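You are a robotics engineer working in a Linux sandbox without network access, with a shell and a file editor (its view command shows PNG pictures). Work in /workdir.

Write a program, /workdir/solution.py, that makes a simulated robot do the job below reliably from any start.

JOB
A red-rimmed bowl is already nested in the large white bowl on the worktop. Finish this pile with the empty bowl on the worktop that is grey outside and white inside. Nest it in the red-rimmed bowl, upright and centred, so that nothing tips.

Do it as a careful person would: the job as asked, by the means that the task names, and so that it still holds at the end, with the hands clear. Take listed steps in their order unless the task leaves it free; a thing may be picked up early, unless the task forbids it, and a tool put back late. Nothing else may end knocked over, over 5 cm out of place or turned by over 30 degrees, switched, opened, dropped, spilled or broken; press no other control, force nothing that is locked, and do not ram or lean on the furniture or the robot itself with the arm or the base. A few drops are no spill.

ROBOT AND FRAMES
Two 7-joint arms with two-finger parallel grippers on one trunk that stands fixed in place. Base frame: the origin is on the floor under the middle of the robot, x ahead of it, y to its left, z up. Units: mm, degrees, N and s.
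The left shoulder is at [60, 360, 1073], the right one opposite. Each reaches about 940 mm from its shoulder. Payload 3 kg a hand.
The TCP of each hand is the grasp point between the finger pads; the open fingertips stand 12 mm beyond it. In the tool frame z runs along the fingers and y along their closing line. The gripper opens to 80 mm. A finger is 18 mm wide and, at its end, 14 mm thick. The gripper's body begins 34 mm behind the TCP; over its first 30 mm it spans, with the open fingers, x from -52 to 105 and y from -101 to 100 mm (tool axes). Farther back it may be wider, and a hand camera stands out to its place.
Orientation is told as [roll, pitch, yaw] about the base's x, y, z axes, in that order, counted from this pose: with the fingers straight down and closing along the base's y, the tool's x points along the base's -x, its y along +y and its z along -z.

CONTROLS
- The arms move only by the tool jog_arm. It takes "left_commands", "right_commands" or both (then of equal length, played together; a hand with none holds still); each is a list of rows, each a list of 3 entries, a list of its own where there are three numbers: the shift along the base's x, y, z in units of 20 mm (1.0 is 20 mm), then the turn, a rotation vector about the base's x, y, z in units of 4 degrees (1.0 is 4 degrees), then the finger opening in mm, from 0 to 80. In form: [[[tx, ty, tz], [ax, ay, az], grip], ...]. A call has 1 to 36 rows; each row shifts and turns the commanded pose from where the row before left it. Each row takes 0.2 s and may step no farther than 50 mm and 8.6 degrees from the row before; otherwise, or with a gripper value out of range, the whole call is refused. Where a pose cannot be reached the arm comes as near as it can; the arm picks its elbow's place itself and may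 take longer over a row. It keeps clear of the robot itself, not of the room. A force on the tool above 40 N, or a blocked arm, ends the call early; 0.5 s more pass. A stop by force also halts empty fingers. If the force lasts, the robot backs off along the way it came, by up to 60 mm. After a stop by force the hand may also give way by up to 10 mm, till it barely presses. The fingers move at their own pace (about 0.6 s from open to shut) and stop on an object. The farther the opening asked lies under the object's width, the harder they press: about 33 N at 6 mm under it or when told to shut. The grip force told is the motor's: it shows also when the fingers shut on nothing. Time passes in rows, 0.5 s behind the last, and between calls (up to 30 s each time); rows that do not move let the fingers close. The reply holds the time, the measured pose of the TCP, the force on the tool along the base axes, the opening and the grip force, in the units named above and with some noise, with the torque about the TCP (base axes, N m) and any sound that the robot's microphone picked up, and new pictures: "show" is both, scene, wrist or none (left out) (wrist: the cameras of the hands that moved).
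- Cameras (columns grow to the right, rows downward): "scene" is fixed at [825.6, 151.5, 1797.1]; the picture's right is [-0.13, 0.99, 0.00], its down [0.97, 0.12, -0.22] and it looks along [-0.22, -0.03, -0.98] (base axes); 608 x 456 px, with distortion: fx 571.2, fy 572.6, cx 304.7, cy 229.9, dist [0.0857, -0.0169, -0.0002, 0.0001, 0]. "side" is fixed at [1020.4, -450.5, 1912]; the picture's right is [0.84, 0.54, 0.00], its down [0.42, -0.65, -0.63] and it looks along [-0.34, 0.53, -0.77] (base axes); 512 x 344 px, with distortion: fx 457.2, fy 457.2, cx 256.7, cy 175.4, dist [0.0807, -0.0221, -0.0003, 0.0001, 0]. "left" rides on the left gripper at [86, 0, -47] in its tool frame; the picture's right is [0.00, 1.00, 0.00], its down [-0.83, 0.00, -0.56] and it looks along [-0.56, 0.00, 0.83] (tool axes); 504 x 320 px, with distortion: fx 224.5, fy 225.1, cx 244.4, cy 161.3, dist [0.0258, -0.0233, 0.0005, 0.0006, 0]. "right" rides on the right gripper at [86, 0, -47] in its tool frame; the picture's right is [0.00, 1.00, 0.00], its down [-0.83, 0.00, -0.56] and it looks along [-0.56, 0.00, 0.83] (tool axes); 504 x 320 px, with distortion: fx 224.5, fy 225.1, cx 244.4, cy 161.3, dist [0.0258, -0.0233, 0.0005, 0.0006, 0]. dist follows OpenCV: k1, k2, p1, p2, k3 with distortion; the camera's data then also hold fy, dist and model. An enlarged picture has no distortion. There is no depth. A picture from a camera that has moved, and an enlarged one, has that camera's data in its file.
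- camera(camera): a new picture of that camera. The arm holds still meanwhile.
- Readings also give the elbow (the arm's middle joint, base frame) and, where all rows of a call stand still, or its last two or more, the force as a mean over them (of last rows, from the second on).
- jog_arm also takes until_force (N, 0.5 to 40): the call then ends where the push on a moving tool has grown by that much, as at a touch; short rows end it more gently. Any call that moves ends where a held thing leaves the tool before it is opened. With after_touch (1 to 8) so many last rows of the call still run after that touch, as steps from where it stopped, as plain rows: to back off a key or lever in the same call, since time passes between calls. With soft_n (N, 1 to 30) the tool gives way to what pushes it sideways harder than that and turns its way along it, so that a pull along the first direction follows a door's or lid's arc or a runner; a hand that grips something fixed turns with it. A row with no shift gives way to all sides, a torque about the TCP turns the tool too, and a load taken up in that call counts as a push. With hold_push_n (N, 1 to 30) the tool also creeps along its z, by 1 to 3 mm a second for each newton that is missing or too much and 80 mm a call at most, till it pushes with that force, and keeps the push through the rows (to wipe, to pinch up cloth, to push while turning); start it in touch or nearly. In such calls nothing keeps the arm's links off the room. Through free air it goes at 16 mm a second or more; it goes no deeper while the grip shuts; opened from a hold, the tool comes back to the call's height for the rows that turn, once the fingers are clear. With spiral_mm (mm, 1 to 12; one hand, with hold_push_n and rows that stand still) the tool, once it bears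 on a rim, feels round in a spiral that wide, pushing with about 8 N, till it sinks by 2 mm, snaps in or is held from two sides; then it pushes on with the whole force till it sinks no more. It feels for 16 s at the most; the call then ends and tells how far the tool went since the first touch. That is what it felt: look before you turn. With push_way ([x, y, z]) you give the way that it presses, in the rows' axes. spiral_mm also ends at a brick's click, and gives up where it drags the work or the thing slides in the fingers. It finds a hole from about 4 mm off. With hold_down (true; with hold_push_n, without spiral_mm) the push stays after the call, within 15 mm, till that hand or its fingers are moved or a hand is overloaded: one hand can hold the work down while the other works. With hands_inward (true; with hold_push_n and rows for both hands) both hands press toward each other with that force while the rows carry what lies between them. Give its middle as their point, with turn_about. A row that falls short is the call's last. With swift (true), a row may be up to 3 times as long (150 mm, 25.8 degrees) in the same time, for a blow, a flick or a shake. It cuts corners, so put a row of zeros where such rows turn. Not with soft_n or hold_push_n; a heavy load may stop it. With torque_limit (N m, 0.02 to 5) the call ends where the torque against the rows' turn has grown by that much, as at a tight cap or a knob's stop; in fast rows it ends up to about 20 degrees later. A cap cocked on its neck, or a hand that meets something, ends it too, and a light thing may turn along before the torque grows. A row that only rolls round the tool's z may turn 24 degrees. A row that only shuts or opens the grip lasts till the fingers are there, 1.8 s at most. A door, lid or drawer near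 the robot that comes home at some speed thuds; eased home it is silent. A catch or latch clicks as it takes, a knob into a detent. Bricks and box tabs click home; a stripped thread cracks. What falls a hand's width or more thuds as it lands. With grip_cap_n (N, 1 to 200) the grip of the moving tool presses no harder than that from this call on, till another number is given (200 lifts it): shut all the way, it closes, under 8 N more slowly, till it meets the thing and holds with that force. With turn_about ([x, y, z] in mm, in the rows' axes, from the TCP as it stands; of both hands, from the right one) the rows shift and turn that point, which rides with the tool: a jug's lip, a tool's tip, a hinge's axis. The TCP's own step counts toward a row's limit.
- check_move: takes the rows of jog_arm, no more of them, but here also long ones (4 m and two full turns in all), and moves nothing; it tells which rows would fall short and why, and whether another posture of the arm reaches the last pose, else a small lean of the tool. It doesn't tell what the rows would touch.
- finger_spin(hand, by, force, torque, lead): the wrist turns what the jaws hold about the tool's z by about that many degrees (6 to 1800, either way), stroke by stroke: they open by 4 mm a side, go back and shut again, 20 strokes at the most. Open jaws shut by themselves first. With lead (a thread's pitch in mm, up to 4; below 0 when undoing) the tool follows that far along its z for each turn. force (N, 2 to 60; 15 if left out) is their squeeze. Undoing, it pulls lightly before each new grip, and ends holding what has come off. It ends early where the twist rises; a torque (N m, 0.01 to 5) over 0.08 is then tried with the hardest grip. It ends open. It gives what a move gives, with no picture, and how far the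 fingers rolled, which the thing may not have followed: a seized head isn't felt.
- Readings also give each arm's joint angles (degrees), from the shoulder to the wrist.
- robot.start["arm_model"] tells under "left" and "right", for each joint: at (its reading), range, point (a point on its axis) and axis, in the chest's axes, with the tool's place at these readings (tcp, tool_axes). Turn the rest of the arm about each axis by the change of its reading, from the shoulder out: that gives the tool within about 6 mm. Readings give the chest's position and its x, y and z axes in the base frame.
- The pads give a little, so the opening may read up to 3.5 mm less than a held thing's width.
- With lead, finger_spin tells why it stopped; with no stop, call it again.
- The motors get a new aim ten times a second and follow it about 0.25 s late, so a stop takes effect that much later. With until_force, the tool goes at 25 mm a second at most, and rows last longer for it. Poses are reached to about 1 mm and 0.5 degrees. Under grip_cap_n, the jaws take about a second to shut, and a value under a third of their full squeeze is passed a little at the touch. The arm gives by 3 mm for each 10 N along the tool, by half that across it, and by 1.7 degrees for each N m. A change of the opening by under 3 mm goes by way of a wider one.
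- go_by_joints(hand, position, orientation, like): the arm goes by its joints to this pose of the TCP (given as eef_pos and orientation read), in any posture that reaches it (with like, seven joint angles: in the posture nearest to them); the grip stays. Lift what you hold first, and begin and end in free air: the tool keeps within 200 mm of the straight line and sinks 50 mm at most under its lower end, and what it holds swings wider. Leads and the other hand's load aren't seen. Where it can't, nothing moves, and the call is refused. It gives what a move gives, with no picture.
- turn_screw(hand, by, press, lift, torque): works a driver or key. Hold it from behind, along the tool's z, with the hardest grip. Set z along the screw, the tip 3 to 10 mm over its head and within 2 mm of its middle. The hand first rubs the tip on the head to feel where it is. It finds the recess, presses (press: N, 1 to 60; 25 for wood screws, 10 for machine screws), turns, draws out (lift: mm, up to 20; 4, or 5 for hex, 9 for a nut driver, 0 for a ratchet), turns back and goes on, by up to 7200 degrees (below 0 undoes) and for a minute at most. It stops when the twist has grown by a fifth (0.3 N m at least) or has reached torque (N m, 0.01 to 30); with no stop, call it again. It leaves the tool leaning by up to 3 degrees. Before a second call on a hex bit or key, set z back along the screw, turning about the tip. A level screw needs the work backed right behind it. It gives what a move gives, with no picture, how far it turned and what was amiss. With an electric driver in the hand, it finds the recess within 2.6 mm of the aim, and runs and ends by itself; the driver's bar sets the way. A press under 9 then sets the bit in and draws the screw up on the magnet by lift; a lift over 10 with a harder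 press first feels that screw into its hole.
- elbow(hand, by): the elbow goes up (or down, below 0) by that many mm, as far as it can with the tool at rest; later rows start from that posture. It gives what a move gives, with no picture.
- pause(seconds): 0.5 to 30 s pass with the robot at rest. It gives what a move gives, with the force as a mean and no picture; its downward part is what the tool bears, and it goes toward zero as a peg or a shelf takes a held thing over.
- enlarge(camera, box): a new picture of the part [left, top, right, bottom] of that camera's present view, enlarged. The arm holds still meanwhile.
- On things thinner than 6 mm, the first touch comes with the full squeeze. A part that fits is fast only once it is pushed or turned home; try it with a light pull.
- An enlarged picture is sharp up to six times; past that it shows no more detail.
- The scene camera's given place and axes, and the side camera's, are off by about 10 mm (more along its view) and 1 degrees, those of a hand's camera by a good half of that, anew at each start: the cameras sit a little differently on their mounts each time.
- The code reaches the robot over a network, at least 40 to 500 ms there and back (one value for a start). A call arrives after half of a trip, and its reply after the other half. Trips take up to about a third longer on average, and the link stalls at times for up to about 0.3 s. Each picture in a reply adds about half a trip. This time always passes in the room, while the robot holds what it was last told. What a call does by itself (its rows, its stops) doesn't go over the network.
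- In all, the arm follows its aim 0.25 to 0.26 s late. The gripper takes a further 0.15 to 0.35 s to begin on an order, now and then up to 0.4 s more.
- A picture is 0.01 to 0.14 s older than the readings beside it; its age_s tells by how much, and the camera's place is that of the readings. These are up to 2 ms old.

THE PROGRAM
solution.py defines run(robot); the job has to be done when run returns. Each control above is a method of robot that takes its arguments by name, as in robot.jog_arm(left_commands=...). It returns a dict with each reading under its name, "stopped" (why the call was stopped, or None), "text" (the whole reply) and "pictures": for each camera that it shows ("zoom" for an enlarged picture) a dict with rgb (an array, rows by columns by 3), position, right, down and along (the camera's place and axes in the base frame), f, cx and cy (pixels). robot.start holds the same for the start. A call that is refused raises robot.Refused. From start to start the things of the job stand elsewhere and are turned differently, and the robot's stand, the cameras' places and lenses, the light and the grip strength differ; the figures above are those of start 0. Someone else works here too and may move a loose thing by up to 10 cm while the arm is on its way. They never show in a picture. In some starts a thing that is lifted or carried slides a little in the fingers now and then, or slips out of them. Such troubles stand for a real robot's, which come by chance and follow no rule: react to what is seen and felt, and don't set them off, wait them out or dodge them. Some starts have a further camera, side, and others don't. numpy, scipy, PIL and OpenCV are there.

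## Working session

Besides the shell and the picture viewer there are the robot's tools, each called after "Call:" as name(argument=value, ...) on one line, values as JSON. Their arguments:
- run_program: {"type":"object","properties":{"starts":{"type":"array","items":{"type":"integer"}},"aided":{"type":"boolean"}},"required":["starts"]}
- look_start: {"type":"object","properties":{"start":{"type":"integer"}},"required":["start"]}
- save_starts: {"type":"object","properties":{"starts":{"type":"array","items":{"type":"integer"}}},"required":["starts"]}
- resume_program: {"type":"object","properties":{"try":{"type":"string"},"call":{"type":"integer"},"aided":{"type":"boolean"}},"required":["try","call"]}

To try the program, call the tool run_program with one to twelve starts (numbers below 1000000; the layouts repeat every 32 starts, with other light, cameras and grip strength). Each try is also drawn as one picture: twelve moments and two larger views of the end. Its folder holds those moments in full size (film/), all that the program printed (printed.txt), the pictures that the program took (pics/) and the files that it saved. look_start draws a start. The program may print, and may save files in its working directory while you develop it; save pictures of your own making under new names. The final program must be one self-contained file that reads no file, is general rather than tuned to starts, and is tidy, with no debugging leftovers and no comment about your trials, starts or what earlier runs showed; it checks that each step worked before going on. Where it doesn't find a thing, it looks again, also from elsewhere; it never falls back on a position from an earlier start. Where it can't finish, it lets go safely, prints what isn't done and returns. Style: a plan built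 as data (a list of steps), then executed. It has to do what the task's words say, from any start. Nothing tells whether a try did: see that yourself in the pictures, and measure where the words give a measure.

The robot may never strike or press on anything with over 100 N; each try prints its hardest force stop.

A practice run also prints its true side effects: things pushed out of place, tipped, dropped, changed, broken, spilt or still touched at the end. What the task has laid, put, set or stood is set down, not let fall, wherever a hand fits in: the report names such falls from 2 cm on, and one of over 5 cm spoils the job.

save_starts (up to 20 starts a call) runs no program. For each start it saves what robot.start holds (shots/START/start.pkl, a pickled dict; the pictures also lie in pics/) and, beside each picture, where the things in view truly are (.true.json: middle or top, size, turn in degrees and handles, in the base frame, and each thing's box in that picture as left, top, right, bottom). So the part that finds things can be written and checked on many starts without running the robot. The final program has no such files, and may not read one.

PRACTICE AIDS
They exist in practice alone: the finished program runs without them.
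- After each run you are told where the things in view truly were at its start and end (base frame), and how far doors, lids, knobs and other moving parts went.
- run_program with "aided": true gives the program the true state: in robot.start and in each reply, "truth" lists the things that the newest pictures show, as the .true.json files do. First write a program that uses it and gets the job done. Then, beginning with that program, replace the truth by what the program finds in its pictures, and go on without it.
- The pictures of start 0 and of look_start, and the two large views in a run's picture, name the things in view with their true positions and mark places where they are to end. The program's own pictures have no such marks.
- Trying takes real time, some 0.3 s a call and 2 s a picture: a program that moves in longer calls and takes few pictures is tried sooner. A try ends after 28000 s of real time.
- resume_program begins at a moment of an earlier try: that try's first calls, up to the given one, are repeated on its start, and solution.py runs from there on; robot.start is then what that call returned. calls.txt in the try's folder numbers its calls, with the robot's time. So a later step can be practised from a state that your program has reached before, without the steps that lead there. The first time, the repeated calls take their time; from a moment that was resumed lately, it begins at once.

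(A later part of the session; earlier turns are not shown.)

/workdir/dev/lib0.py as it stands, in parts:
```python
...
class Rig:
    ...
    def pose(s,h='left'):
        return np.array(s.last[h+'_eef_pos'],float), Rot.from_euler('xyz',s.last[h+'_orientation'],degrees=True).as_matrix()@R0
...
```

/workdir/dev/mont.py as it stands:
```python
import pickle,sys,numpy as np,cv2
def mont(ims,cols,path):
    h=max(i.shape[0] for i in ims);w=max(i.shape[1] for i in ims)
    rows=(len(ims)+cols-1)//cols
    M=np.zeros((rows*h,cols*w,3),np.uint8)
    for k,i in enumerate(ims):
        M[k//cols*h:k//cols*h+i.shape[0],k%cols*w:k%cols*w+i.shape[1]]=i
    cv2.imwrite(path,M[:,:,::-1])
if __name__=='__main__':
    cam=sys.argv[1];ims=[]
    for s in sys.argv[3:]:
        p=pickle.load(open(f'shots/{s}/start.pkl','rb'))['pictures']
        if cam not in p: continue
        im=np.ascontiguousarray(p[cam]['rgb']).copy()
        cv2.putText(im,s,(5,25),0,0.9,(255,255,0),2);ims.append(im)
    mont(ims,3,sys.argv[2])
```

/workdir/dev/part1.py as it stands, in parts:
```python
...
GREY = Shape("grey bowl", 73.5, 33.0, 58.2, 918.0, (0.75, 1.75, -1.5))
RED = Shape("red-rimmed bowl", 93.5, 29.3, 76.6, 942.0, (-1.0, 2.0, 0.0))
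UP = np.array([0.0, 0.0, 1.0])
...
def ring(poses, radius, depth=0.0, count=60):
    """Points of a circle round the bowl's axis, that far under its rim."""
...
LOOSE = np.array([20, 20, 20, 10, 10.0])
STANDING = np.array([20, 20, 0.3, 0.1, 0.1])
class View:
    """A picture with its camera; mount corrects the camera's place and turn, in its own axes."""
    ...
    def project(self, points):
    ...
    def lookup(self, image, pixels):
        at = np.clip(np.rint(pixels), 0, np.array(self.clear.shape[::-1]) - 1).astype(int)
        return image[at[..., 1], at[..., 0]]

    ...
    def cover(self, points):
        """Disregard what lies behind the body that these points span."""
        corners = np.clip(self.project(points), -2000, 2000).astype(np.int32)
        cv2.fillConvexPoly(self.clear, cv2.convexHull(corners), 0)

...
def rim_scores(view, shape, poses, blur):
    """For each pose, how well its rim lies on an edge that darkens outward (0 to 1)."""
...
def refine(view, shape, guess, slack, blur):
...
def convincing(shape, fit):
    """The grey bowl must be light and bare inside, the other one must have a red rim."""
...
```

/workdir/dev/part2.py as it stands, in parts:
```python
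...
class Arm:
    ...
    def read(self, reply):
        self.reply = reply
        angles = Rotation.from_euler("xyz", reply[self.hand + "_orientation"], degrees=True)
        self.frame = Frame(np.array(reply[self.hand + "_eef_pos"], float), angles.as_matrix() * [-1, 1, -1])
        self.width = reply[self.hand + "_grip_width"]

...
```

Call:
run_program(starts=[32,33,34,35,36,37,38,39,40,41,42,43], aided=true)

```text
start 32: the program ran to its end; ended at 74 s after 25 calls; force stops 0; side effects: none; picture: runs/006_start32/film.png
truly, at the start (base frame, mm): cereal bowl middle [724.0, 321.0, 884.0], turned 93.0 degrees; noodle bowl top [834.0, 57.0, 865.0], turned -45.0 degrees; noodle bowl middle [834.0, 57.0, 899.0], turned -45.0 degrees; dark red dishcloth middle [530.0, 414.0, 860.0], its own corners [[441.0, 416.0, 857.0], [528.0, 327.0, 857.0], [534.0, 329.0, 863.0], [444.0, 416.0, 863.0]], 52% lying open; domed steel lid middle [449.0, 594.0, 963.0], turned -45.0 degrees; large white bowl middle [834.0, 57.0, 893.0], turned -45.0 degrees; shallow steel pan middle [449.0, 594.0, 896.0], turned -45.0 degrees
truly, at the end (base frame, mm): cereal bowl middle [830.0, 58.0, 908.0], turned 75.0 degrees; noodle bowl top [830.0, 59.0, 865.0], turned -45.0 degrees; domed steel lid middle [449.0, 594.0, 963.0], turned -45.0 degrees; dark red dishcloth middle [530.0, 414.0, 860.0], its own corners [[441.0, 416.0, 857.0], [528.0, 327.0, 857.0], [534.0, 329.0, 863.0], [444.0, 416.0, 863.0]], 52% lying open; shallow steel pan middle [449.0, 594.0, 896.0], turned -45.0 degrees; chopper cord middle [495.0, 677.0, 955.0]; dark steel tray middle [512.0, 556.0, 858.0], turned -45.0 degrees
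truly, parts that move: top right drawer unit drawer slides from 0 (shut) to 495 (open) mm: 0 at the start, 0 to 0 on the way, 0 at the end; second right drawer unit drawer slides from 0 (shut) to 495 (open) mm: 0 at the start, 0 to 0 on the way, 0 at the end
Nested: the grey bowl leans by 1.1 degrees and is 1.1 mm off the middle.

start 33: the program ran to its end; ended at 75 s after 25 calls; force stops 0; side effects: none; picture: runs/006_start33/film.png
truly, at the start (base frame, mm): cereal bowl middle [803.0, 315.0, 884.0], turned -138.0 degrees; noodle bowl top [870.0, 21.0, 865.0], turned -45.0 degrees; dark red dishcloth middle [565.0, 378.0, 860.0], its own corners [[476.0, 381.0, 857.0], [564.0, 292.0, 857.0], [569.0, 294.0, 863.0], [480.0, 381.0, 863.0]], 52% lying open; domed steel lid middle [485.0, 559.0, 963.0], turned -45.0 degrees; shallow steel pan middle [485.0, 559.0, 896.0], turned -45.0 degrees; dark steel tray middle [547.0, 520.0, 858.0], turned -45.0 degrees; chopper cord middle [530.0, 641.0, 955.0]; cooker power key middle [275.0, 578.0, 910.0], slid to -0.0 (shut 0.0, open 2.0)
truly, at the end (base frame, mm): cereal bowl middle [867.0, 24.0, 910.0], turned -158.0 degrees; noodle bowl top [867.0, 23.0, 865.0], turned -45.0 degrees; domed steel lid middle [485.0, 559.0, 963.0], turned -45.0 degrees; dark red dishcloth middle [565.0, 378.0, 860.0], its own corners [[476.0, 381.0, 857.0], [564.0, 292.0, 857.0], [569.0, 294.0, 863.0], [480.0, 381.0, 863.0]], 52% lying open; chopper cord middle [530.0, 641.0, 955.0]; shallow steel pan middle [485.0, 559.0, 896.0], turned -45.0 degrees; dark steel tray middle [547.0, 520.0, 858.0], turned -45.0 degrees; cooker power key middle [275.0, 578.0, 910.0], slid to -0.0 (shut 0.0, open 2.0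)
truly, parts that move: cooker power key slides from 0 (shut) to 2 (open) mm: -0 at the start, -0 to -0 on the way, -0 at the end; top right drawer unit drawer slides from 0 (shut) to 495 (open) mm: 0 at the start, 0 to 0 on the way, 0 at the end; second right drawer unit drawer slides from 0 (shut) to 495 (open) mm: 0 at the start, 0 to 0 on the way, 0 at the end
Nested: the grey bowl leans by 0.9 degrees and is 0.9 mm off the middle.

start 34: the program ran to its end; ended at 60 s after 19 calls; force stops 0; side effects: none; picture: runs/006_start34/film.png
truly, at the start (base frame, mm): cereal bowl middle [701.0, 268.0, 884.0], turned -142.0 degrees; noodle bowl top [870.0, 22.0, 865.0], turned -45.0 degrees; domed steel lid middle [485.0, 559.0, 963.0], turned -45.0 degrees; dark red dishcloth middle [565.0, 379.0, 860.0], its own corners [[476.0, 381.0, 857.0], [564.0, 292.0, 857.0], [569.0, 294.0, 863.0], [480.0, 381.0, 863.0]], 52% lying open; shallow steel pan middle [485.0, 559.0, 896.0], turned -45.0 degrees; noodle bowl middle [870.0, 22.0, 899.0], turned -45.0 degrees; large white bowl middle [870.0, 22.0, 893.0], turned -45.0 degrees; cooker power key middle [275.0, 578.0, 910.0], slid to -0.0 (shut 0.0, open 2.0); dark steel tray middle [547.0, 521.0, 858.0], turned -45.0 degrees; chopper cord middle [530.0, 642.0, 955.0]; cooker more key middle [251.0, 601.0, 910.0], slid to -0.0 (shut 0.0, open 2.0)
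truly, at the end (base frame, mm): cereal bowl middle [868.0, 24.0, 910.0], turned -155.0 degrees; noodle bowl top [867.0, 23.0, 865.0], turned -45.0 degrees; domed steel lid middle [485.0, 559.0, 963.0], turned -45.0 degrees; dark red dishcloth middle [565.0, 379.0, 860.0], its own corners [[476.0, 381.0, 857.0], [564.0, 292.0, 857.0], [569.0, 294.0, 863.0], [480.0, 381.0, 863.0]], 52% lying open; chopper cord middle [530.0, 642.0, 955.0]; shallow steel pan middle [485.0, 559.0, 896.0], turned -45.0 degrees; dark steel tray middle [547.0, 521.0, 858.0], turned -45.0 degrees
truly, parts that move: cooker power key slides from 0 (shut) to 2 (open) mm: -0 at the start, -0 to -0 on the way, -0 at the end; cooker more key slides from 0 (shut) to 2 (open) mm: -0 at the start, -0 to -0 on the way, -0 at the end; top right drawer unit drawer slides from 0 (shut) to 495 (open) mm: 0 at the start, 0 to 0 on the way, 0 at the end; second right drawer unit drawer slides from 0 (shut) to 495 (open) mm: 0 at the start, 0 to 0 on the way, 0 at the end
Nested: the grey bowl leans by 0.8 degrees and is 1.4 mm off the middle.

start 35: the program ran to its end; ended at 57 s after 19 calls; force stops 0; side effects: none; picture: runs/006_start35/film.png
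truly, at the start (base frame, mm): cereal bowl middle [688.0, 151.0, 884.0], turned -27.0 degrees; noodle bowl top [870.0, 21.0, 865.0], turned -45.0 degrees; domed steel lid middle [485.0, 559.0, 963.0], turned -45.0 degrees; dark red dishcloth middle [565.0, 378.0, 860.0], its own corners [[476.0, 381.0, 857.0], [564.0, 292.0, 857.0], [569.0, 294.0, 863.0], [480.0, 381.0, 863.0]], 52% lying open; shallow steel pan middle [485.0, 559.0, 896.0], turned -45.0 degrees; dark steel tray middle [547.0, 520.0, 858.0], turned -45.0 degrees; chopper cord middle [530.0, 641.0, 955.0]; noodle bowl middle [870.0, 21.0, 899.0], turned -45.0 degrees
truly, at the end (base frame, mm): cereal bowl middle [867.0, 23.0, 910.0], turned -33.0 degrees; noodle bowl top [868.0, 21.0, 865.0], turned -45.0 degrees; domed steel lid middle [485.0, 559.0, 963.0], turned -45.0 degrees; dark red dishcloth middle [565.0, 378.0, 860.0], its own corners [[476.0, 381.0, 857.0], [564.0, 292.0, 857.0], [569.0, 294.0, 863.0], [480.0, 381.0, 863.0]], 52% lying open; shallow steel pan middle [485.0, 559.0, 896.0], turned -45.0 degrees; chopper cord middle [530.0, 641.0, 955.0]; dark steel tray middle [547.0, 520.0, 858.0], turned -45.0 degrees
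truly, parts that move: top right drawer unit drawer slides from 0 (shut) to 495 (open) mm: 0 at the start, 0 to 0 on the way, 0 at the end; second right drawer unit drawer slides from 0 (shut) to 495 (open) mm: 0 at the start, 0 to 0 on the way, 0 at the end
Nested: the grey bowl leans by 1.1 degrees and is 1.6 mm off the middle.

start 36: the program ran to its end; ended at 66 s after 19 calls; force stops 0; side effects: none; picture: runs/006_start36/film.png
truly, at the start (base frame, mm): cereal bowl middle [824.0, 280.0, 884.0], turned 131.0 degrees; noodle bowl top [905.0, -14.0, 865.0], turned -45.0 degrees; domed steel lid middle [520.0, 523.0, 963.0], turned -45.0 degrees; dark red dishcloth middle [600.0, 343.0, 860.0], its own corners [[512.0, 346.0, 857.0], [599.0, 256.0, 857.0], [605.0, 258.0, 863.0], [515.0, 345.0, 863.0]], 52% lying open
truly, at the end (base frame, mm): cereal bowl middle [905.0, -13.0, 909.0], turned 113.0 degrees; noodle bowl top [902.0, -13.0, 865.0], turned -46.0 degrees; domed steel lid middle [520.0, 523.0, 963.0], turned -45.0 degrees; chopper cord middle [566.0, 606.0, 955.0]; shallow steel pan middle [520.0, 523.0, 896.0], turned -45.0 degrees; dark red dishcloth middle [600.0, 343.0, 860.0], its own corners [[512.0, 346.0, 857.0], [599.0, 256.0, 857.0], [605.0, 258.0, 863.0], [515.0, 345.0, 863.0]], 52% lying open; dark steel tray middle [583.0, 485.0, 858.0], turned -45.0 degrees
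truly, parts that move: top right drawer unit drawer slides from 0 (shut) to 495 (open) mm: 0 at the start, 0 to 0 on the way, 0 at the end; second right drawer unit drawer slides from 0 (shut) to 495 (open) mm: 0 at the start, 0 to 0 on the way, 0 at the end
Nested: the grey bowl leans by 3.3 degrees and is 0.8 mm off the middle.

start 37: the program ran to its end; ended at 136 s after 46 calls; force stops 0; side effects: none; picture: runs/006_start37/film.png
truly, at the start (base frame, mm): cereal bowl middle [706.0, 253.0, 884.0], turned -46.0 degrees; noodle bowl top [870.0, 92.0, 865.0], turned -45.0 degrees; dark red dishcloth middle [565.0, 449.0, 860.0], its own corners [[476.0, 452.0, 857.0], [564.0, 362.0, 857.0], [569.0, 365.0, 863.0], [480.0, 452.0, 863.0]], 52% lying open; domed steel lid middle [485.0, 629.0, 963.0], turned -45.0 degrees
truly, at the end (base frame, mm): cereal bowl middle [868.0, 92.0, 908.0], turned -45.0 degrees; noodle bowl top [868.0, 92.0, 865.0], turned -45.0 degrees; domed steel lid middle [485.0, 629.0, 963.0], turned -45.0 degrees; dark red dishcloth middle [565.0, 449.0, 860.0], its own corners [[476.0, 452.0, 857.0], [564.0, 362.0, 857.0], [569.0, 365.0, 863.0], [480.0, 452.0, 863.0]], 52% lying open; shallow steel pan middle [485.0, 629.0, 896.0], turned -45.0 degrees
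truly, parts that move: top right drawer unit drawer slides from 0 (shut) to 495 (open) mm: 0 at the start, 0 to 0 on the way, 0 at the end; second right drawer unit drawer slides from 0 (shut) to 495 (open) mm: 0 at the start, 0 to 0 on the way, 0 at the end
Setback at 'lower it into the pile': the pile isn't under the bowl
Nested: the grey bowl leans by 1.1 degrees and is 1.0 mm off the middle.

start 38: the program ran to its end; ended at 72 s after 25 calls; force stops 0; side effects: none; picture: runs/006_start38/film.png
truly, at the start (base frame, mm): cereal bowl middle [665.0, 152.0, 884.0], turned -124.0 degrees; noodle bowl top [870.0, 22.0, 865.0], turned -45.0 degrees; dark red dishcloth middle [565.0, 379.0, 860.0], its own corners [[476.0, 381.0, 857.0], [564.0, 292.0, 857.0], [569.0, 294.0, 863.0], [480.0, 381.0, 863.0]], 52% lying open; domed steel lid middle [485.0, 559.0, 963.0], turned -45.0 degrees; shallow steel pan middle [485.0, 559.0, 896.0], turned -45.0 degrees; dark steel tray middle [547.0, 521.0, 858.0], turned -45.0 degrees; chopper cord middle [530.0, 642.0, 955.0]
truly, at the end (base frame, mm): cereal bowl middle [866.0, 22.0, 909.0], turned -130.0 degrees; noodle bowl top [866.0, 24.0, 865.0], turned -48.0 degrees; domed steel lid middle [485.0, 559.0, 963.0], turned -45.0 degrees; dark red dishcloth middle [565.0, 379.0, 860.0], its own corners [[476.0, 381.0, 857.0], [564.0, 292.0, 857.0], [569.0, 294.0, 863.0], [480.0, 381.0, 863.0]], 52% lying open; shallow steel pan middle [485.0, 559.0, 896.0], turned -45.0 degrees; chopper cord middle [530.0, 642.0, 955.0]; dark steel tray middle [547.0, 521.0, 858.0], turned -45.0 degrees
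truly, parts that move: top right drawer unit drawer slides from 0 (shut) to 495 (open) mm: 0 at the start, 0 to 0 on the way, 0 at the end; second right drawer unit drawer slides from 0 (shut) to 495 (open) mm: 0 at the start, 0 to 0 on the way, 0 at the end
Nested: the grey bowl leans by 2.9 degrees and is 1.1 mm off the middle.

start 39: the program ran to its end; ended at 62 s after 19 calls; force stops 0; side effects: none; picture: runs/006_start39/film.png
truly, at the start (base frame, mm): cereal bowl middle [629.0, 222.0, 884.0], turned 99.0 degrees; noodle bowl top [870.0, 92.0, 865.0], turned -45.0 degrees; domed steel lid middle [485.0, 630.0, 963.0], turned -45.0 degrees; dark red dishcloth middle [565.0, 449.0, 860.0], its own corners [[476.0, 452.0, 857.0], [564.0, 363.0, 857.0], [569.0, 365.0, 863.0], [480.0, 452.0, 863.0]], 52% lying open; shallow steel pan middle [485.0, 630.0, 896.0], turned -45.0 degrees; chopper cord middle [530.0, 712.0, 955.0]; dark steel tray middle [547.0, 591.0, 858.0], turned -45.0 degrees; cooker power key middle [275.0, 648.0, 910.0], slid to -0.0 (shut 0.0, open 2.0)
truly, at the end (base frame, mm): cereal bowl middle [867.0, 94.0, 908.0], turned 94.0 degrees; noodle bowl top [866.0, 93.0, 865.0], turned -45.0 degrees; domed steel lid middle [485.0, 630.0, 963.0], turned -45.0 degrees; dark red dishcloth middle [565.0, 449.0, 860.0], its own corners [[476.0, 452.0, 857.0], [564.0, 363.0, 857.0], [569.0, 365.0, 863.0], [480.0, 452.0, 863.0]], 52% lying open; shallow steel pan middle [485.0, 630.0, 896.0], turned -45.0 degrees
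truly, parts that move: cooker power key slides from 0 (shut) to 2 (open) mm: -0 at the start, -0 to -0 on the way, -0 at the end; top right drawer unit drawer slides from 0 (shut) to 495 (open) mm: 0 at the start, 0 to 0 on the way, 0 at the end; second right drawer unit drawer slides from 0 (shut) to 495 (open) mm: 0 at the start, 0 to 0 on the way, 0 at the end
Nested: the grey bowl leans by 1.1 degrees and is 0.9 mm off the middle.

start 40: the program ran to its end; ended at 74 s after 26 calls; force stops 0; side effects: none; picture: runs/006_start40/film.png
truly, at the start (base frame, mm): cereal bowl middle [699.0, 81.0, 884.0], turned -132.0 degrees; noodle bowl top [905.0, -14.0, 865.0], turned -45.0 degrees; dark red dishcloth middle [600.0, 343.0, 860.0], its own corners [[512.0, 346.0, 857.0], [599.0, 256.0, 857.0], [605.0, 258.0, 863.0], [515.0, 345.0, 863.0]], 52% lying open; domed steel lid middle [520.0, 523.0, 963.0], turned -45.0 degrees; shallow steel pan middle [520.0, 523.0, 896.0], turned -45.0 degrees; dark steel tray middle [583.0, 485.0, 858.0], turned -45.0 degrees; chopper cord middle [566.0, 606.0, 955.0]
truly, at the end (base frame, mm): cereal bowl middle [901.0, -15.0, 909.0], turned -120.0 degrees; noodle bowl top [903.0, -13.0, 865.0], turned -44.0 degrees; domed steel lid middle [520.0, 523.0, 963.0], turned -45.0 degrees; chopper cord middle [566.0, 606.0, 955.0]; shallow steel pan middle [520.0, 523.0, 896.0], turned -45.0 degrees; dark red dishcloth middle [600.0, 343.0, 860.0], its own corners [[512.0, 346.0, 857.0], [599.0, 256.0, 857.0], [605.0, 258.0, 863.0], [515.0, 345.0, 863.0]], 52% lying open; cooker power key middle [311.0, 542.0, 910.0], slid to -0.0 (shut 0.0, open 2.0); dark steel tray middle [583.0, 485.0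, 858.0], turned -45.0 degrees; cooker more key middle [287.0, 566.0, 910.0], slid to -0.0 (shut 0.0, open 2.0)
truly, parts that move: top right drawer unit drawer slides from 0 (shut) to 495 (open) mm: 0 at the start, 0 to 0 on the way, 0 at the end; second right drawer unit drawer slides from 0 (shut) to 495 (open) mm: 0 at the start, 0 to 0 on the way, 0 at the end; cooker power key slides from 0 (shut) to 2 (open) mm: -0 at the start, -0 to -0 on the way, -0 at the end; cooker more key slides from 0 (shut) to 2 (open) mm: -0 at the start, -0 to -0 on the way, -0 at the end
Setback at 'grip the rim': can't see how the bowl sits in the fingers
Nested: the grey bowl leans by 2.9 degrees and is 1.1 mm off the middle.

start 41: the program ran to its end; ended at 62 s after 19 calls; force stops 0; side effects: none; picture: runs/006_start41/film.png
truly, at the start (base frame, mm): cereal bowl middle [736.0, 145.0, 884.0], turned 26.0 degrees; noodle bowl top [905.0, -14.0, 865.0], turned -45.0 degrees; domed steel lid middle [520.0, 523.0, 963.0], turned -45.0 degrees; dark red dishcloth middle [600.0, 343.0, 860.0], its own corners [[512.0, 346.0, 857.0], [599.0, 257.0, 857.0], [605.0, 259.0, 863.0], [515.0, 346.0, 863.0]], 52% lying open
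truly, at the end (base frame, mm): cereal bowl middle [900.0, -13.0, 909.0], turned 17.0 degrees; noodle bowl top [902.0, -13.0, 865.0], turned -44.0 degrees; domed steel lid middle [520.0, 523.0, 963.0], turned -45.0 degrees; chopper cord middle [565.0, 606.0, 955.0]; shallow steel pan middle [520.0, 523.0, 896.0], turned -45.0 degrees; dark red dishcloth middle [600.0, 343.0, 860.0], its own corners [[512.0, 346.0, 857.0], [599.0, 257.0, 857.0], [605.0, 259.0, 863.0], [515.0, 346.0, 863.0]], 52% lying open; dark steel tray middle [582.0, 485.0, 858.0], turned -45.0 degrees
truly, parts that move: top right drawer unit drawer slides from 0 (shut) to 495 (open) mm: 0 at the start, 0 to 0 on the way, 0 at the end; second right drawer unit drawer slides from 0 (shut) to 495 (open) mm: 0 at the start, 0 to 0 on the way, 0 at the end; cooker power key slides from 0 (shut) to 2 (open) mm: -0 at the start, -0 to -0 on the way, -0 at the end; cooker more key slides from 0 (shut) to 2 (open) mm: -0 at the start, -0 to -0 on the way, -0 at the end
Nested: the grey bowl leans by 2.1 degrees and is 2.0 mm off the middle.

start 42: the program ran to its end; ended at 57 s after 19 calls; force stops 0; side effects: none; picture: runs/006_start42/film.png
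truly, at the start (base frame, mm): cereal bowl middle [622.0, 190.0, 884.0], turned -137.0 degrees; noodle bowl top [834.0, 57.0, 865.0], turned -45.0 degrees; dark red dishcloth middle [530.0, 414.0, 860.0], its own corners [[441.0, 416.0, 857.0], [528.0, 327.0, 857.0], [534.0, 329.0, 863.0], [444.0, 416.0, 863.0]], 52% lying open; domed steel lid middle [450.0, 594.0, 963.0], turned -45.0 degrees; dark steel tray middle [512.0, 556.0, 858.0], turned -45.0 degrees; shallow steel pan middle [450.0, 594.0, 896.0], turned -45.0 degrees; chopper cord middle [495.0, 677.0, 955.0]
truly, at the end (base frame, mm): cereal bowl middle [830.0, 59.0, 908.0], turned -145.0 degrees; noodle bowl top [830.0, 58.0, 865.0], turned -45.0 degrees; domed steel lid middle [450.0, 594.0, 963.0], turned -45.0 degrees; dark red dishcloth middle [530.0, 414.0, 860.0], its own corners [[441.0, 416.0, 857.0], [528.0, 327.0, 857.0], [534.0, 329.0, 863.0], [444.0, 416.0, 863.0]], 52% lying open; shallow steel pan middle [450.0, 594.0, 896.0], turned -45.0 degrees; chopper cord middle [495.0, 677.0, 955.0]; dark steel tray middle [512.0, 556.0, 858.0], turned -45.0 degrees
truly, parts that move: top right drawer unit drawer slides from 0 (shut) to 495 (open) mm: 0 at the start, 0 to 0 on the way, 0 at the end; second right drawer unit drawer slides from 0 (shut) to 495 (open) mm: 0 at the start, 0 to 0 on the way, 0 at the end
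Nested: the grey bowl leans by 0.3 degrees and is 1.4 mm off the middle.

start 43: the program ran to its end; ended at 63 s after 19 calls; force stops 0; side effects: none; picture: runs/006_start43/film.png
truly, at the start (base frame, mm): cereal bowl middle [689.0, 162.0, 884.0], turned -59.0 degrees; noodle bowl top [870.0, 22.0, 865.0], turned -45.0 degrees; domed steel lid middle [485.0, 559.0, 963.0], turned -45.0 degrees; dark red dishcloth middle [565.0, 379.0, 860.0], its own corners [[476.0, 381.0, 857.0], [564.0, 292.0, 857.0], [569.0, 294.0, 863.0], [480.0, 381.0, 863.0]], 52% lying open; chopper cord middle [530.0, 642.0, 955.0]; shallow steel pan middle [485.0, 559.0, 896.0], turned -45.0 degrees; dark steel tray middle [547.0, 521.0, 858.0], turned -45.0 degrees
truly, at the end (base frame, mm): cereal bowl middle [868.0, 24.0, 909.0], turned -66.0 degrees; noodle bowl top [866.0, 23.0, 865.0], turned -45.0 degrees; domed steel lid middle [485.0, 559.0, 963.0], turned -45.0 degrees; dark red dishcloth middle [565.0, 379.0, 860.0], its own corners [[476.0, 381.0, 857.0], [564.0, 292.0, 857.0], [569.0, 294.0, 863.0], [480.0, 381.0, 863.0]], 52% lying open; chopper cord middle [530.0, 642.0, 955.0]; shallow steel pan middle [485.0, 559.0, 896.0], turned -45.0 degrees; dark steel tray middle [547.0, 521.0, 858.0], turned -45.0 degrees
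truly, parts that move: top right drawer unit drawer slides from 0 (shut) to 495 (open) mm: 0 at the start, 0 to 0 on the way, 0 at the end; second right drawer unit drawer slides from 0 (shut) to 495 (open) mm: 0 at the start, 0 to 0 on the way, 0 at the end
Nested: the grey bowl leans by 2.1 degrees and is 0.8 mm off the middle.
```

```bash
cd /workdir && grep -v '^ *$' runs/006_start37/log.txt | sed -n 18,36p | cut -c1-200; echo; sed -n 12,40p runs/006_start40/log.txt | cut -c1-200
```

```text
      see grey 1 [705.1 256.0 918.3  -0.7   1.1] 0.90 1.00
10 lift_bowl t29 [634.1 265.6 926.3] [ 17.7   0.0 -99.4] F [ 0.9 -0.4 -3.4] w 4.2  | [705.0, 255.0, 895.0] 1 [870.0, 92.0, 865.0] 0
11 lift_bowl t32 [ 634.4  264.7 1031.5] [ 17.7   0.0 -99.4] F [-0.4 -0.1 -3.0] w 4.2  | [705.0, 254.0, 1000.0] 1 [870.0, 92.0, 865.0] 0
      see grey 1 [ 705.0  255.1 1034.0    0.0    1.2] 1.00 1.00
12 carry_to_pile t35 [ 782.8  120.7 1033.3] [  17.5    1.5 -109.9] F [ 0.2 -0.0 -3.2] w 4.2  | [851.0, 99.0, 1001.0] 1 [870.0, 92.0, 865.0] 0
      see grey 1 [ 850.9   98.7 1035.5    0.0   -0.2] 0.94 1.00
      see red- 12321 [870.1  92.2 941.9   0.0  -0.0] 1.00 0.70
13 lower_bowl t40 [799.7 116.2 972.2] [  17.5    1.4 -110.4] F [ 0.2  0.4 -3.4] w 4.2  | [867.0, 94.0, 940.0] 1 [870.0, 92.0, 865.0] 0
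      see grey 1 [867.5  93.3 974.5   0.0  -0.2] 0.97 1.00
      see red- 289 None
14 free_hand t43 [ 799.3  116.3 1032.7] [  17.5    1.4 -110.4] F [-0.3  0.2 -3.4] w 4.2  | [867.0, 93.0, 1001.0] 1 [870.0, 92.0, 865.0] 0
15 free_hand t47 [ 633.5  266.4 1032.4] [  17.3    1.4 -101.3] F [ 0.2  0.3 -3.5] w 4.2  | [704.0, 254.0, 1000.0] 1 [870.0, 92.0, 865.0] 0
16 free_hand t50 [633.3 266.2 940.5] [  17.4    1.3 -101.3] F [ 0.2 -0.4 -3.3] w 4.2  | [704.0, 254.0, 909.0] 1 [870.0, 92.0, 865.0] 0
17 free_hand t54 [633.6 266.0 915.9] [  17.6    1.3 -101.3] F [-0.7  0.6 -2.8] w 4.2  the force on the tool cha | [704.0, 254.0, 884.0] 1 [870.0, 92.0, 865.0] 0
18 free_hand t56 [633.6 266.0 916.0] [  17.5    1.3 -101.3] F [-0.3  0.3 -0.3] w 40.3  | [704.0, 254.0, 884.0] 0 [870.0, 92.0, 865.0] 0
19 rise<free_hand t58 [620.8 267.4 954.2] [  17.5    1.3 -101.3] F [ 0.1  0.3 -0.3] w 40.3  | [704.0, 254.0, 884.0] 0 [870.0, 92.0, 865.0] 0
20 rise<free_hand t60 [ 621.1  268.0 1035.6] [  17.5    1.3 -101.3] F [ 0.2 -0.3 -0.5] w 40.3  | [704.0, 254.0, 884.0] 0 [870.0, 92.0, 865.0] 0
21 spot<sightings camera {'camera': 'scene'}
      see red- 52828 [842.2  86.6 926.4   1.4  -0.4] 1.00 0.97

      see grey 17161 [698.8  80.4 919.0   0.3  -0.2] 0.83 0.65
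7 reach_round_rim t18 [617.4 114.9 973.0] [  17.7    0.1 -113.5] F [-0.1 -0.1  0.1] w 55.9  | [699.0, 81.0, 884.0] 0 [905.0, -14.0, 865.0] 0
      see grey 441 [699.1  79.9 918.7   0.2  -0.1] 0.90 0.82
8 reach_round_rim t23 [634.0 107.2 914.5] [  17.7    0.1 -113.5] F [ 0.1 -0.1  0.0] w 55.9  | [699.0, 81.0, 884.0] 0 [905.0, -14.0, 865.0] 0
      see grey 49 [698.8  80.1 918.5   0.1  -0.1] 1.00 0.88
9 grip_rim t26 [634.0 107.5 914.4] [  17.5    0.1 -113.4] F [ 0.0  0.7 -0.1] w 3.2  | [699.0, 79.0, 884.0] 0 [905.0, -14.0, 865.0] 0
      see grey 1 None
      see grey 5265 None
10 free_hand t28 [633.9 107.5 914.4] [  18.0    0.2 -113.4] F [0.2 0.2 0.0] w 40.0  | [699.0, 79.0, 884.0] 0 [905.0, -14.0, 865.0] 0
11 rise<free_hand t30 [623.7 112.3 953.2] [  18.0    0.2 -113.4] F [0.4 0.3 0.4] w 40.0  | [699.0, 79.0, 884.0] 0 [905.0, -14.0, 865.0] 0
12 rise<free_hand t32 [ 621.7  112.3 1035.5] [  18.0    0.2 -113.4] F [0.3 0.3 1.6] w 40.0  | [699.0, 79.0, 884.0] 0 [905.0, -14.0, 865.0] 0
13 measure_bowl t33 [ 617.2  141.0 1041.3] [  18.0    0.2 -113.4] F [-0.2  0.1 -0.1] w 56.0  | [699.0, 79.0, 884.0] 0 [905.0, -14.0, 865.0] 0
      see grey 17161 [699.8  78.8 919.0   0.2  -0.1] 0.84 0.68
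14 reach_round_rim t36 [630.2 133.6 972.0] [  17.7    0.0 -128.4] F [ 0.3  0.3 -0.2] w 56.0  | [699.0, 79.0, 884.0] 0 [905.0, -14.0, 865.0] 0
      see grey 441 [699.9  78.7 918.4   0.2   0.0] 0.90 0.82
15 reach_round_rim t40 [645.2 121.7 914.4] [  17.7    0.0 -128.4] F [-0.2 -0.1  0.2] w 56.0  | [699.0, 79.0, 884.0] 0 [905.0, -14.0, 865.0] 0
      see grey 49 [700.0  79.3 918.7   0.2  -0.1] 1.00 1.00
16 grip_rim t43 [645.3 121.6 913.8] [  17.8    0.2 -128.5] F [-0.4 -0.5  0.0] w 4.0  | [702.0, 79.0, 884.0] 0 [905.0, -14.0, 865.0] 0
      see grey 1 [702.1  79.4 919.1   0.4   0.1] 1.00 0.88
17 lift_bowl t45 [643.9 122.0 926.4] [  17.8    0.0 -128.4] F [-0.3 -0.2 -3.8] w 4.0  | [701.0, 79.0, 897.0] 1 [905.0, -14.0, 865.0] 0
18 lift_bowl t47 [ 644.3  122.9 1029.5] [  17.8    0.0 -128.4] F [-0.5 -0.3 -3.2] w 4.0  | [701.0, 80.0, 999.0] 1 [905.0, -14.0, 865.0] 0
      see grey 1 [ 701.8   80.5 1034.2    0.6    0.3] 1.00 1.00
19 carry_to_pile t51 [ 823.2   19.6 1030.8] [  17.9    0.7 -115.7] F [-0.2  0.1 -3.1] w 4.0  | [888.0, -9.0, 1001.0] 0 [905.0, -14.0, 865.0] 0
      see grey 1 [ 887.9   -9.2 1035.6    0.3   -0.1] 1.00 0.88
      see red- 12321 [905.8 -15.2 941.8   0.0   0.1] 1.00 0.77
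20 lower_bowl t55 [839.8  12.6 969.1] [  17.9    0.7 -115.7] F [ 0.0 -0.3 -3.2] w 4.0  | [905.0, -16.0, 939.0] 0 [905.0, -14.0, 865.0] 0
      see grey 1 [904.4 -15.8 974.4   0.4  -0.1] 1.00 0.88
      see red- 289 [905.8 -14.9 941.8  -0.0  -0.0] 0.84 0.65
21 lower_bowl t58 [842.2  12.0 953.7] [  18.4    1.0 -115.7] F [ 0.2 -0.1 -3.4] w 4.0  | [907.0, -17.0, 924.0] 1 [905.0, -14.0, 865.0] 0
```

```bash
cd /workdir && cat > dev/end.py <<'EOF'
import sys,re
for d in sys.argv[1:]:
    L=open(d+'/log.txt').read().splitlines()
    k=max(i for i,l in enumerate(L) if 'lower_bowl' in l)
    out=[]
    for l in L[k:]:
        m=re.search(r'^\d+ (\S+) .*F \[(.*?)\].*\| \[(.*?)\] (\S+) \[(.*?)\]',l)
        if m:
            b=eval(m[3]);n=eval(m[5]); F=[float(x) for x in m[2].split()]
            if m[1].startswith(('rise','withdraw')): continue
            if m[1]=='level_bowl' and abs(F[2])<1 : continue
            out.append(f"{m[1][:4]}({b[0]-n[0]:.0f},{b[1]-n[1]:.0f},{b[2]-900:.0f})t{m[4]}"+(f" F{F[2]:.0f}" if m[1][:2] in('le','lo') else ''))
        elif 'see grey' in l and out and out[-1].startswith('insp'):
            m=re.search(r'\[(.*?)\]',l)
            out.append('see'+(','.join(m[1].split()[2:]) if m else 'None'))
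    print(d.split('_')[-1],' '.join(out))
EOF
python dev/end.py runs/006*
```

```text
start32 lowe(2,0,13)t0 F-3 let_(3,0,12)t1 F2 let_(-6,4,12)t11 F-0 insp(-6,4,12)t11 see947.1,8.7,-6.0 leve(0,0,8)t0 F3 insp(0,-1,8)t0 see943.3,-0.4,1.0
start33 lowe(2,1,14)t0 F-2 let_(2,1,14)t2 F1 let_(-9,3,14)t12 F0 insp(-9,3,14)t12 see948.4,11.6,-4.0 leve(0,1,10)t1 F3 insp(0,1,10)t1 see945.3,-0.8,-0.4
start34 lowe(2,0,13)t0 F-3 let_(3,0,13)t1 F1 let_(1,1,10)t1 F0 insp(1,1,10)t1 see945.4,-0.6,-0.5
start35 lowe(1,-1,13)t0 F-2 let_(3,-1,13)t1 F1 let_(-1,2,10)t1 F1 insp(-1,2,10)t1 see944.8,0.1,-1.1
start36 lowe(2,-1,13)t1 F-2 let_(4,0,13)t1 F1 let_(3,0,9)t3 F1 insp(3,0,9)t3 see943.4,-3.3,0.3
start37 lowe(2,-3,14)t0 F-3 let_(2,-3,13)t2 F0 let_(-7,-1,12)t9 F0 insp(-7,-1,12)t9 see945.9,8.4,0.3 leve(0,0,8)t0 F3 insp(0,0,8)t0 see942.4,-0.9,0.6
start38 lowe(2,0,14)t0 F-2 let_(4,1,13)t3 F1 let_(4,1,9)t4 F1 insp(4,1,9)t4 see944.0,-3.6,-0.4 insp(0,-2,9)t2 see944.1,-0.3,2.9
start39 lowe(2,0,13)t0 F-2 let_(2,0,12)t1 F1 let_(1,1,8)t1 F-0 insp(1,1,8)t1 see943.3,-1.1,-0.3
start40 lowe(3,-3,15)t1 F-4 let_(2,-5,13)t3 F1 let_(-2,-2,9)t3 F1 insp(-2,-2,9)t3 see943.8,2.3,1.8
start41 lowe(3,-1,14)t1 F-2 let_(3,-2,13)t0 F2 let_(-2,0,9)t2 F-0 insp(-2,0,9)t2 see944.3,2.1,-0.0
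start42 lowe(2,-1,14)t0 F-1 let_(2,-1,13)t0 F2 let_(0,1,8)t0 F0 insp(0,1,8)t0 see943.8,-0.0,-0.3
start43 lowe(1,0,14)t0 F-1 let_(2,-1,13)t1 F2 let_(2,1,9)t2 F-0 insp(2,1,9)t2 see942.8,-2.1,-0.1
```

```bash
cd /workdir && cat > dev/t11.py <<'EOF'
import sys,pickle,re
sys.path.insert(0,'dev')
from part1 import *
from mont import mont
np.set_printoptions(precision=2,suppress=True,linewidth=200,floatmode='fixed',sign=' ')
ims=[]
for a in sys.argv[1:]:
    d,n,sh=a.split(':'); d='runs/'+d
    L=pickle.load(open(d+'/log.pkl','rb'))
    m=np.array([float(x) for x in re.search(r'mount \[(.*?)\]',open(d+'/log.txt').read())[1].split()])
    who,r,T=L[int(n)-1]
    tr=np.array(T['cereal bowl']['centre']); v=View(list(r['pictures'].values())[0],m)
    g=np.r_[tr+34*UP,0,0]; S=GREY
    f=refine(v,GREY,g,LOOSE/5,2)
    if sh=='r':
        if 'insp' not in who: v.cover(np.vstack([ring(f.pose, radius, depth) for radius, depth in ((78, 0), (70, 28), (42, 70))]))
        g=np.r_[T['noodle bowl']['top'][:2],942,0,0]; S=RED
        f=refine(v,RED,g,STANDING,2)
    green=v.levels[...,1]
    def uq(image,*radii):
        pixels = v.project(np.vstack([ring(f.pose, radius, count=120) for radius in radii]))
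        return np.percentile(v.lookup(image, pixels[v.lookup(v.clear, pixels) > 0]),75)
    rg=v.levels[...,0]-green
    print(a,f.pose-g,np.array([f.rim.share,f.floor.share,rim_scores(v,S,f.pose[None],2)[0]]),convincing(S,f),np.array([uq(np.hypot(*np.gradient(cv2.GaussianBlur(green, (0, 0), 1.0))),15,30,45,60),uq(green,30,60)-np.percentile(green,75),*[uq(rg,S.rim+k) for k in (-8,0,1,2)]]))
    im=cv2.resize(v.picture['rgb'],None,fx=1.8,fy=1.8)
    for e in (f.rim,f.floor):
        for p in v.project(ring(f.pose,*e.circle)): cv2.circle(im,tuple(np.rint(p*1.8+.4).astype(int)),1,(0,0,255),-1)
        for p in e.pixels: cv2.circle(im,tuple(np.rint(p*1.8+.4).astype(int)),1,(0,255,0),-1)
    ims.append(im)
mont(ims,2,'dev/a.png')
EOF
python dev/t11.py 006_start37:13:r 006_start40:9:g 006_start40:6:g 006_start40:20:r
```

```text
Traceback (most recent call last):
  File "/workdir/dev/t11.py", line 24, in <module>
    print(a,f.pose-g,np.array([f.rim.share,f.floor.share,rim_scores(v,S,f.pose[None],2)[0]]),convincing(S,f),np.array([uq(np.hypot(*np.gradient(cv2.GaussianBlur(green, (0, 0), 1.0))),15,30,45,60),uq(green,30,60)-np.percentile(green,75),*[uq(rg,S.rim+k) for k in (-8,0,1,2)]]))
                                                                                                                       ~~^^^^^^^^^^^^^^^^^^^^^^^^^^^^^^^^^^^^^^^^^^^^^^^^^^^^^^^^^^^^^^^^^^^^^^^^^^
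  File "/workdir/dev/t11.py", line 22, in uq
    return np.percentile(v.lookup(image, pixels[v.lookup(v.clear, pixels) > 0]),75)
           ~~~~~~~~~~~~~^^^^^^^^^^^^^^^^^^^^^^^^^^^^^^^^^^^^^^^^^^^^^^^^^^^^^^^^^^^
IndexError: index -1 is out of bounds for axis 0 with size 0
```

View /workdir/dev/a.png

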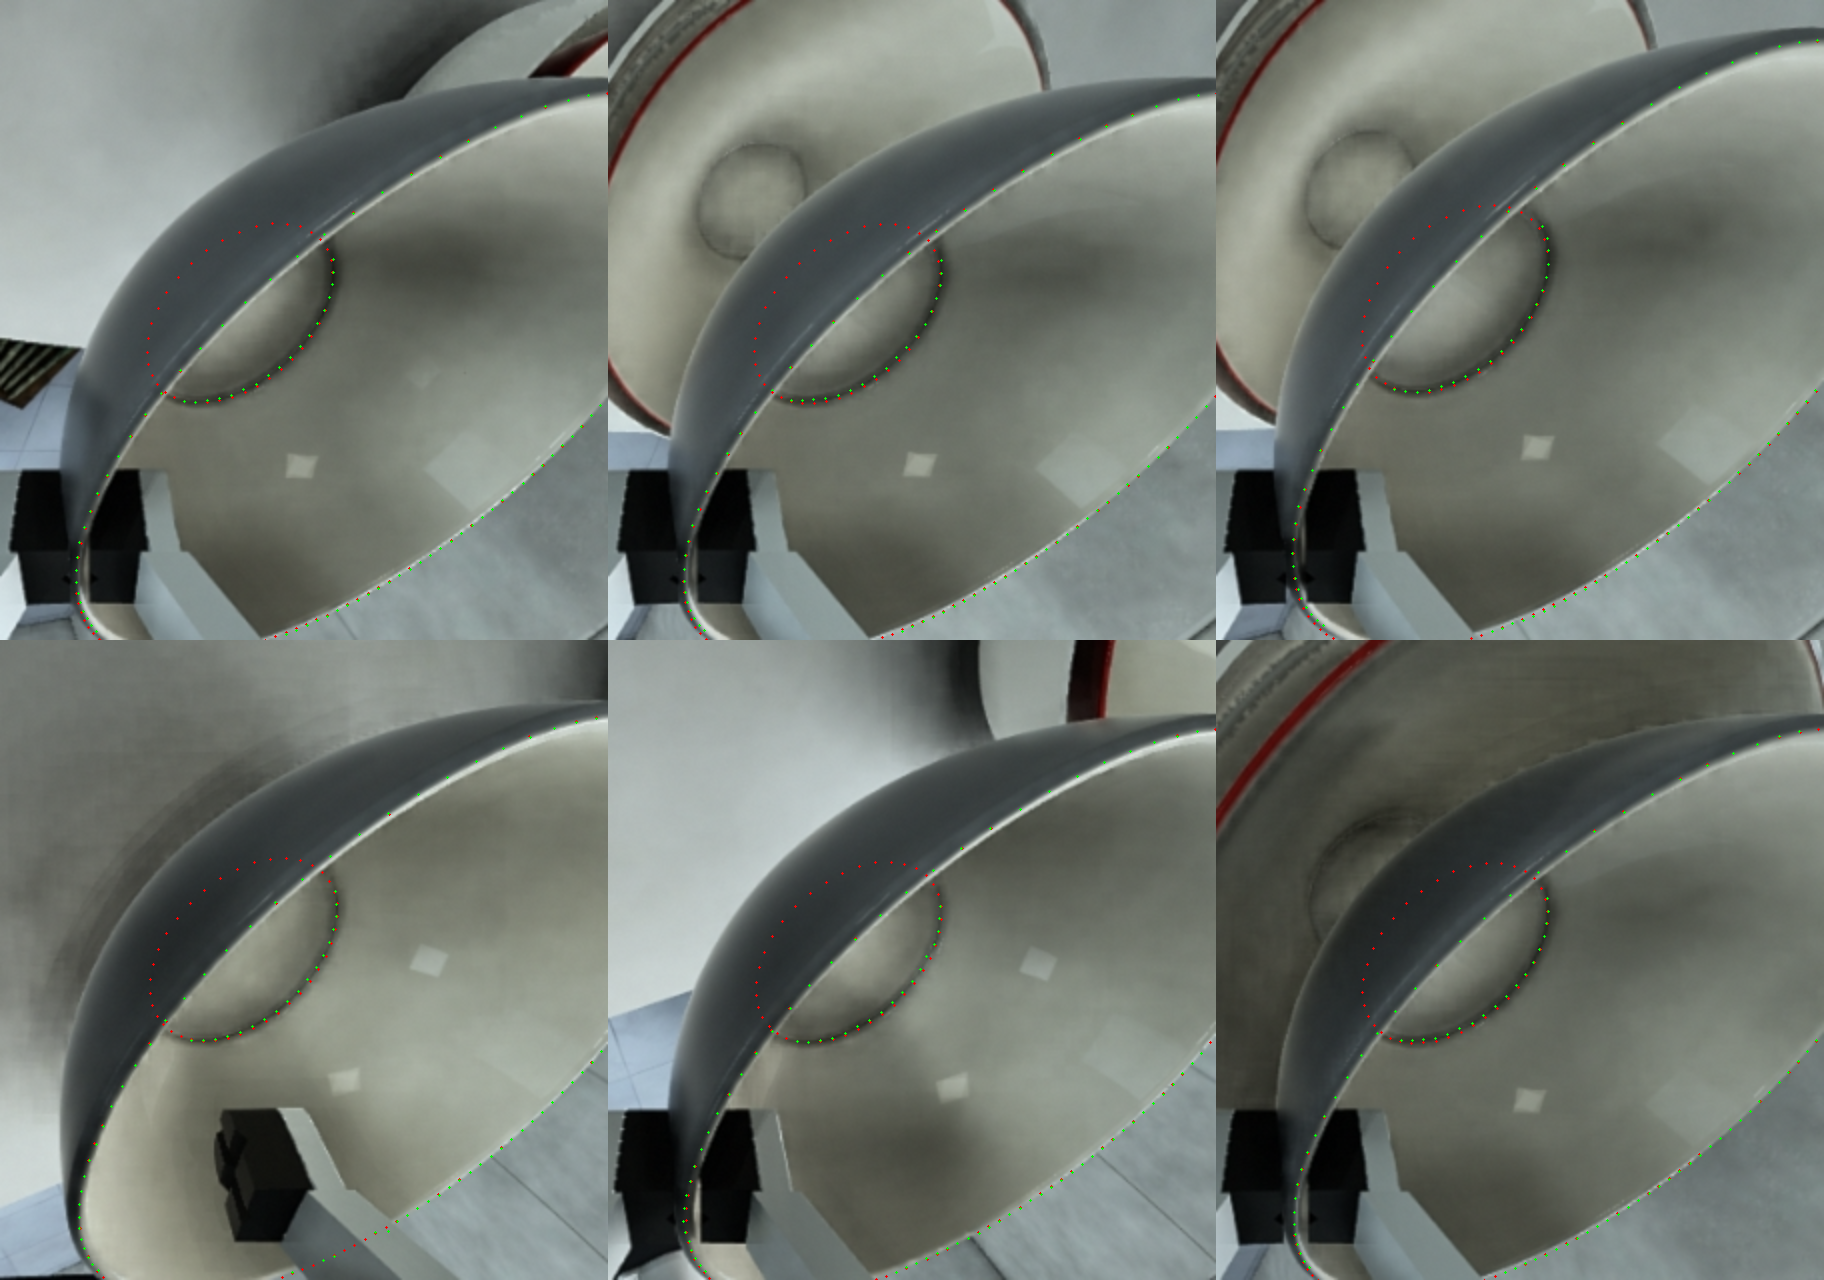

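```bash
cd /workdir && sed -i 's/return np.percentile(v.lookup(image, pixels\[v.lookup(v.clear, pixels) > 0\]),75)/return np.percentile(np.r_[v.lookup(image, pixels[v.lookup(v.clear, pixels) > 0]),0],75)/; s/fx=1.8,fy=1.8/fx=1.4,fy=1.4/; s/p\*1.8+.4/p*1.4+.2/g' dev/t11.py && python dev/t11.py 006_start37:13:r 006_start40:9:g 006_start40:6:g 006_start40:20:r
```

```text
006_start37:13:r [ 0.43  0.23 -0.14  0.02  0.04] [ 0.79  1.00  0.36] True [ 0.00 -5.31  0.03  0.59  0.83  0.11]
006_start40:9:g [ 0.27 -0.58  0.46 -0.08 -0.19] [ 1.00  0.25  0.45] False [ 0.00 -0.03  0.06  0.02  0.00  0.00]
006_start40:6:g [-0.19 -0.62  0.96  0.28 -0.19] [ 0.83  0.65  0.78] True [ 0.01 -0.09  0.05  0.03  0.04  0.03]
006_start40:20:r [ 0.82 -0.91 -0.16 -0.02 -0.01] [ 0.84  0.65  0.39] True [ 0.00 -5.12  0.07  0.72  0.88  0.12]
```

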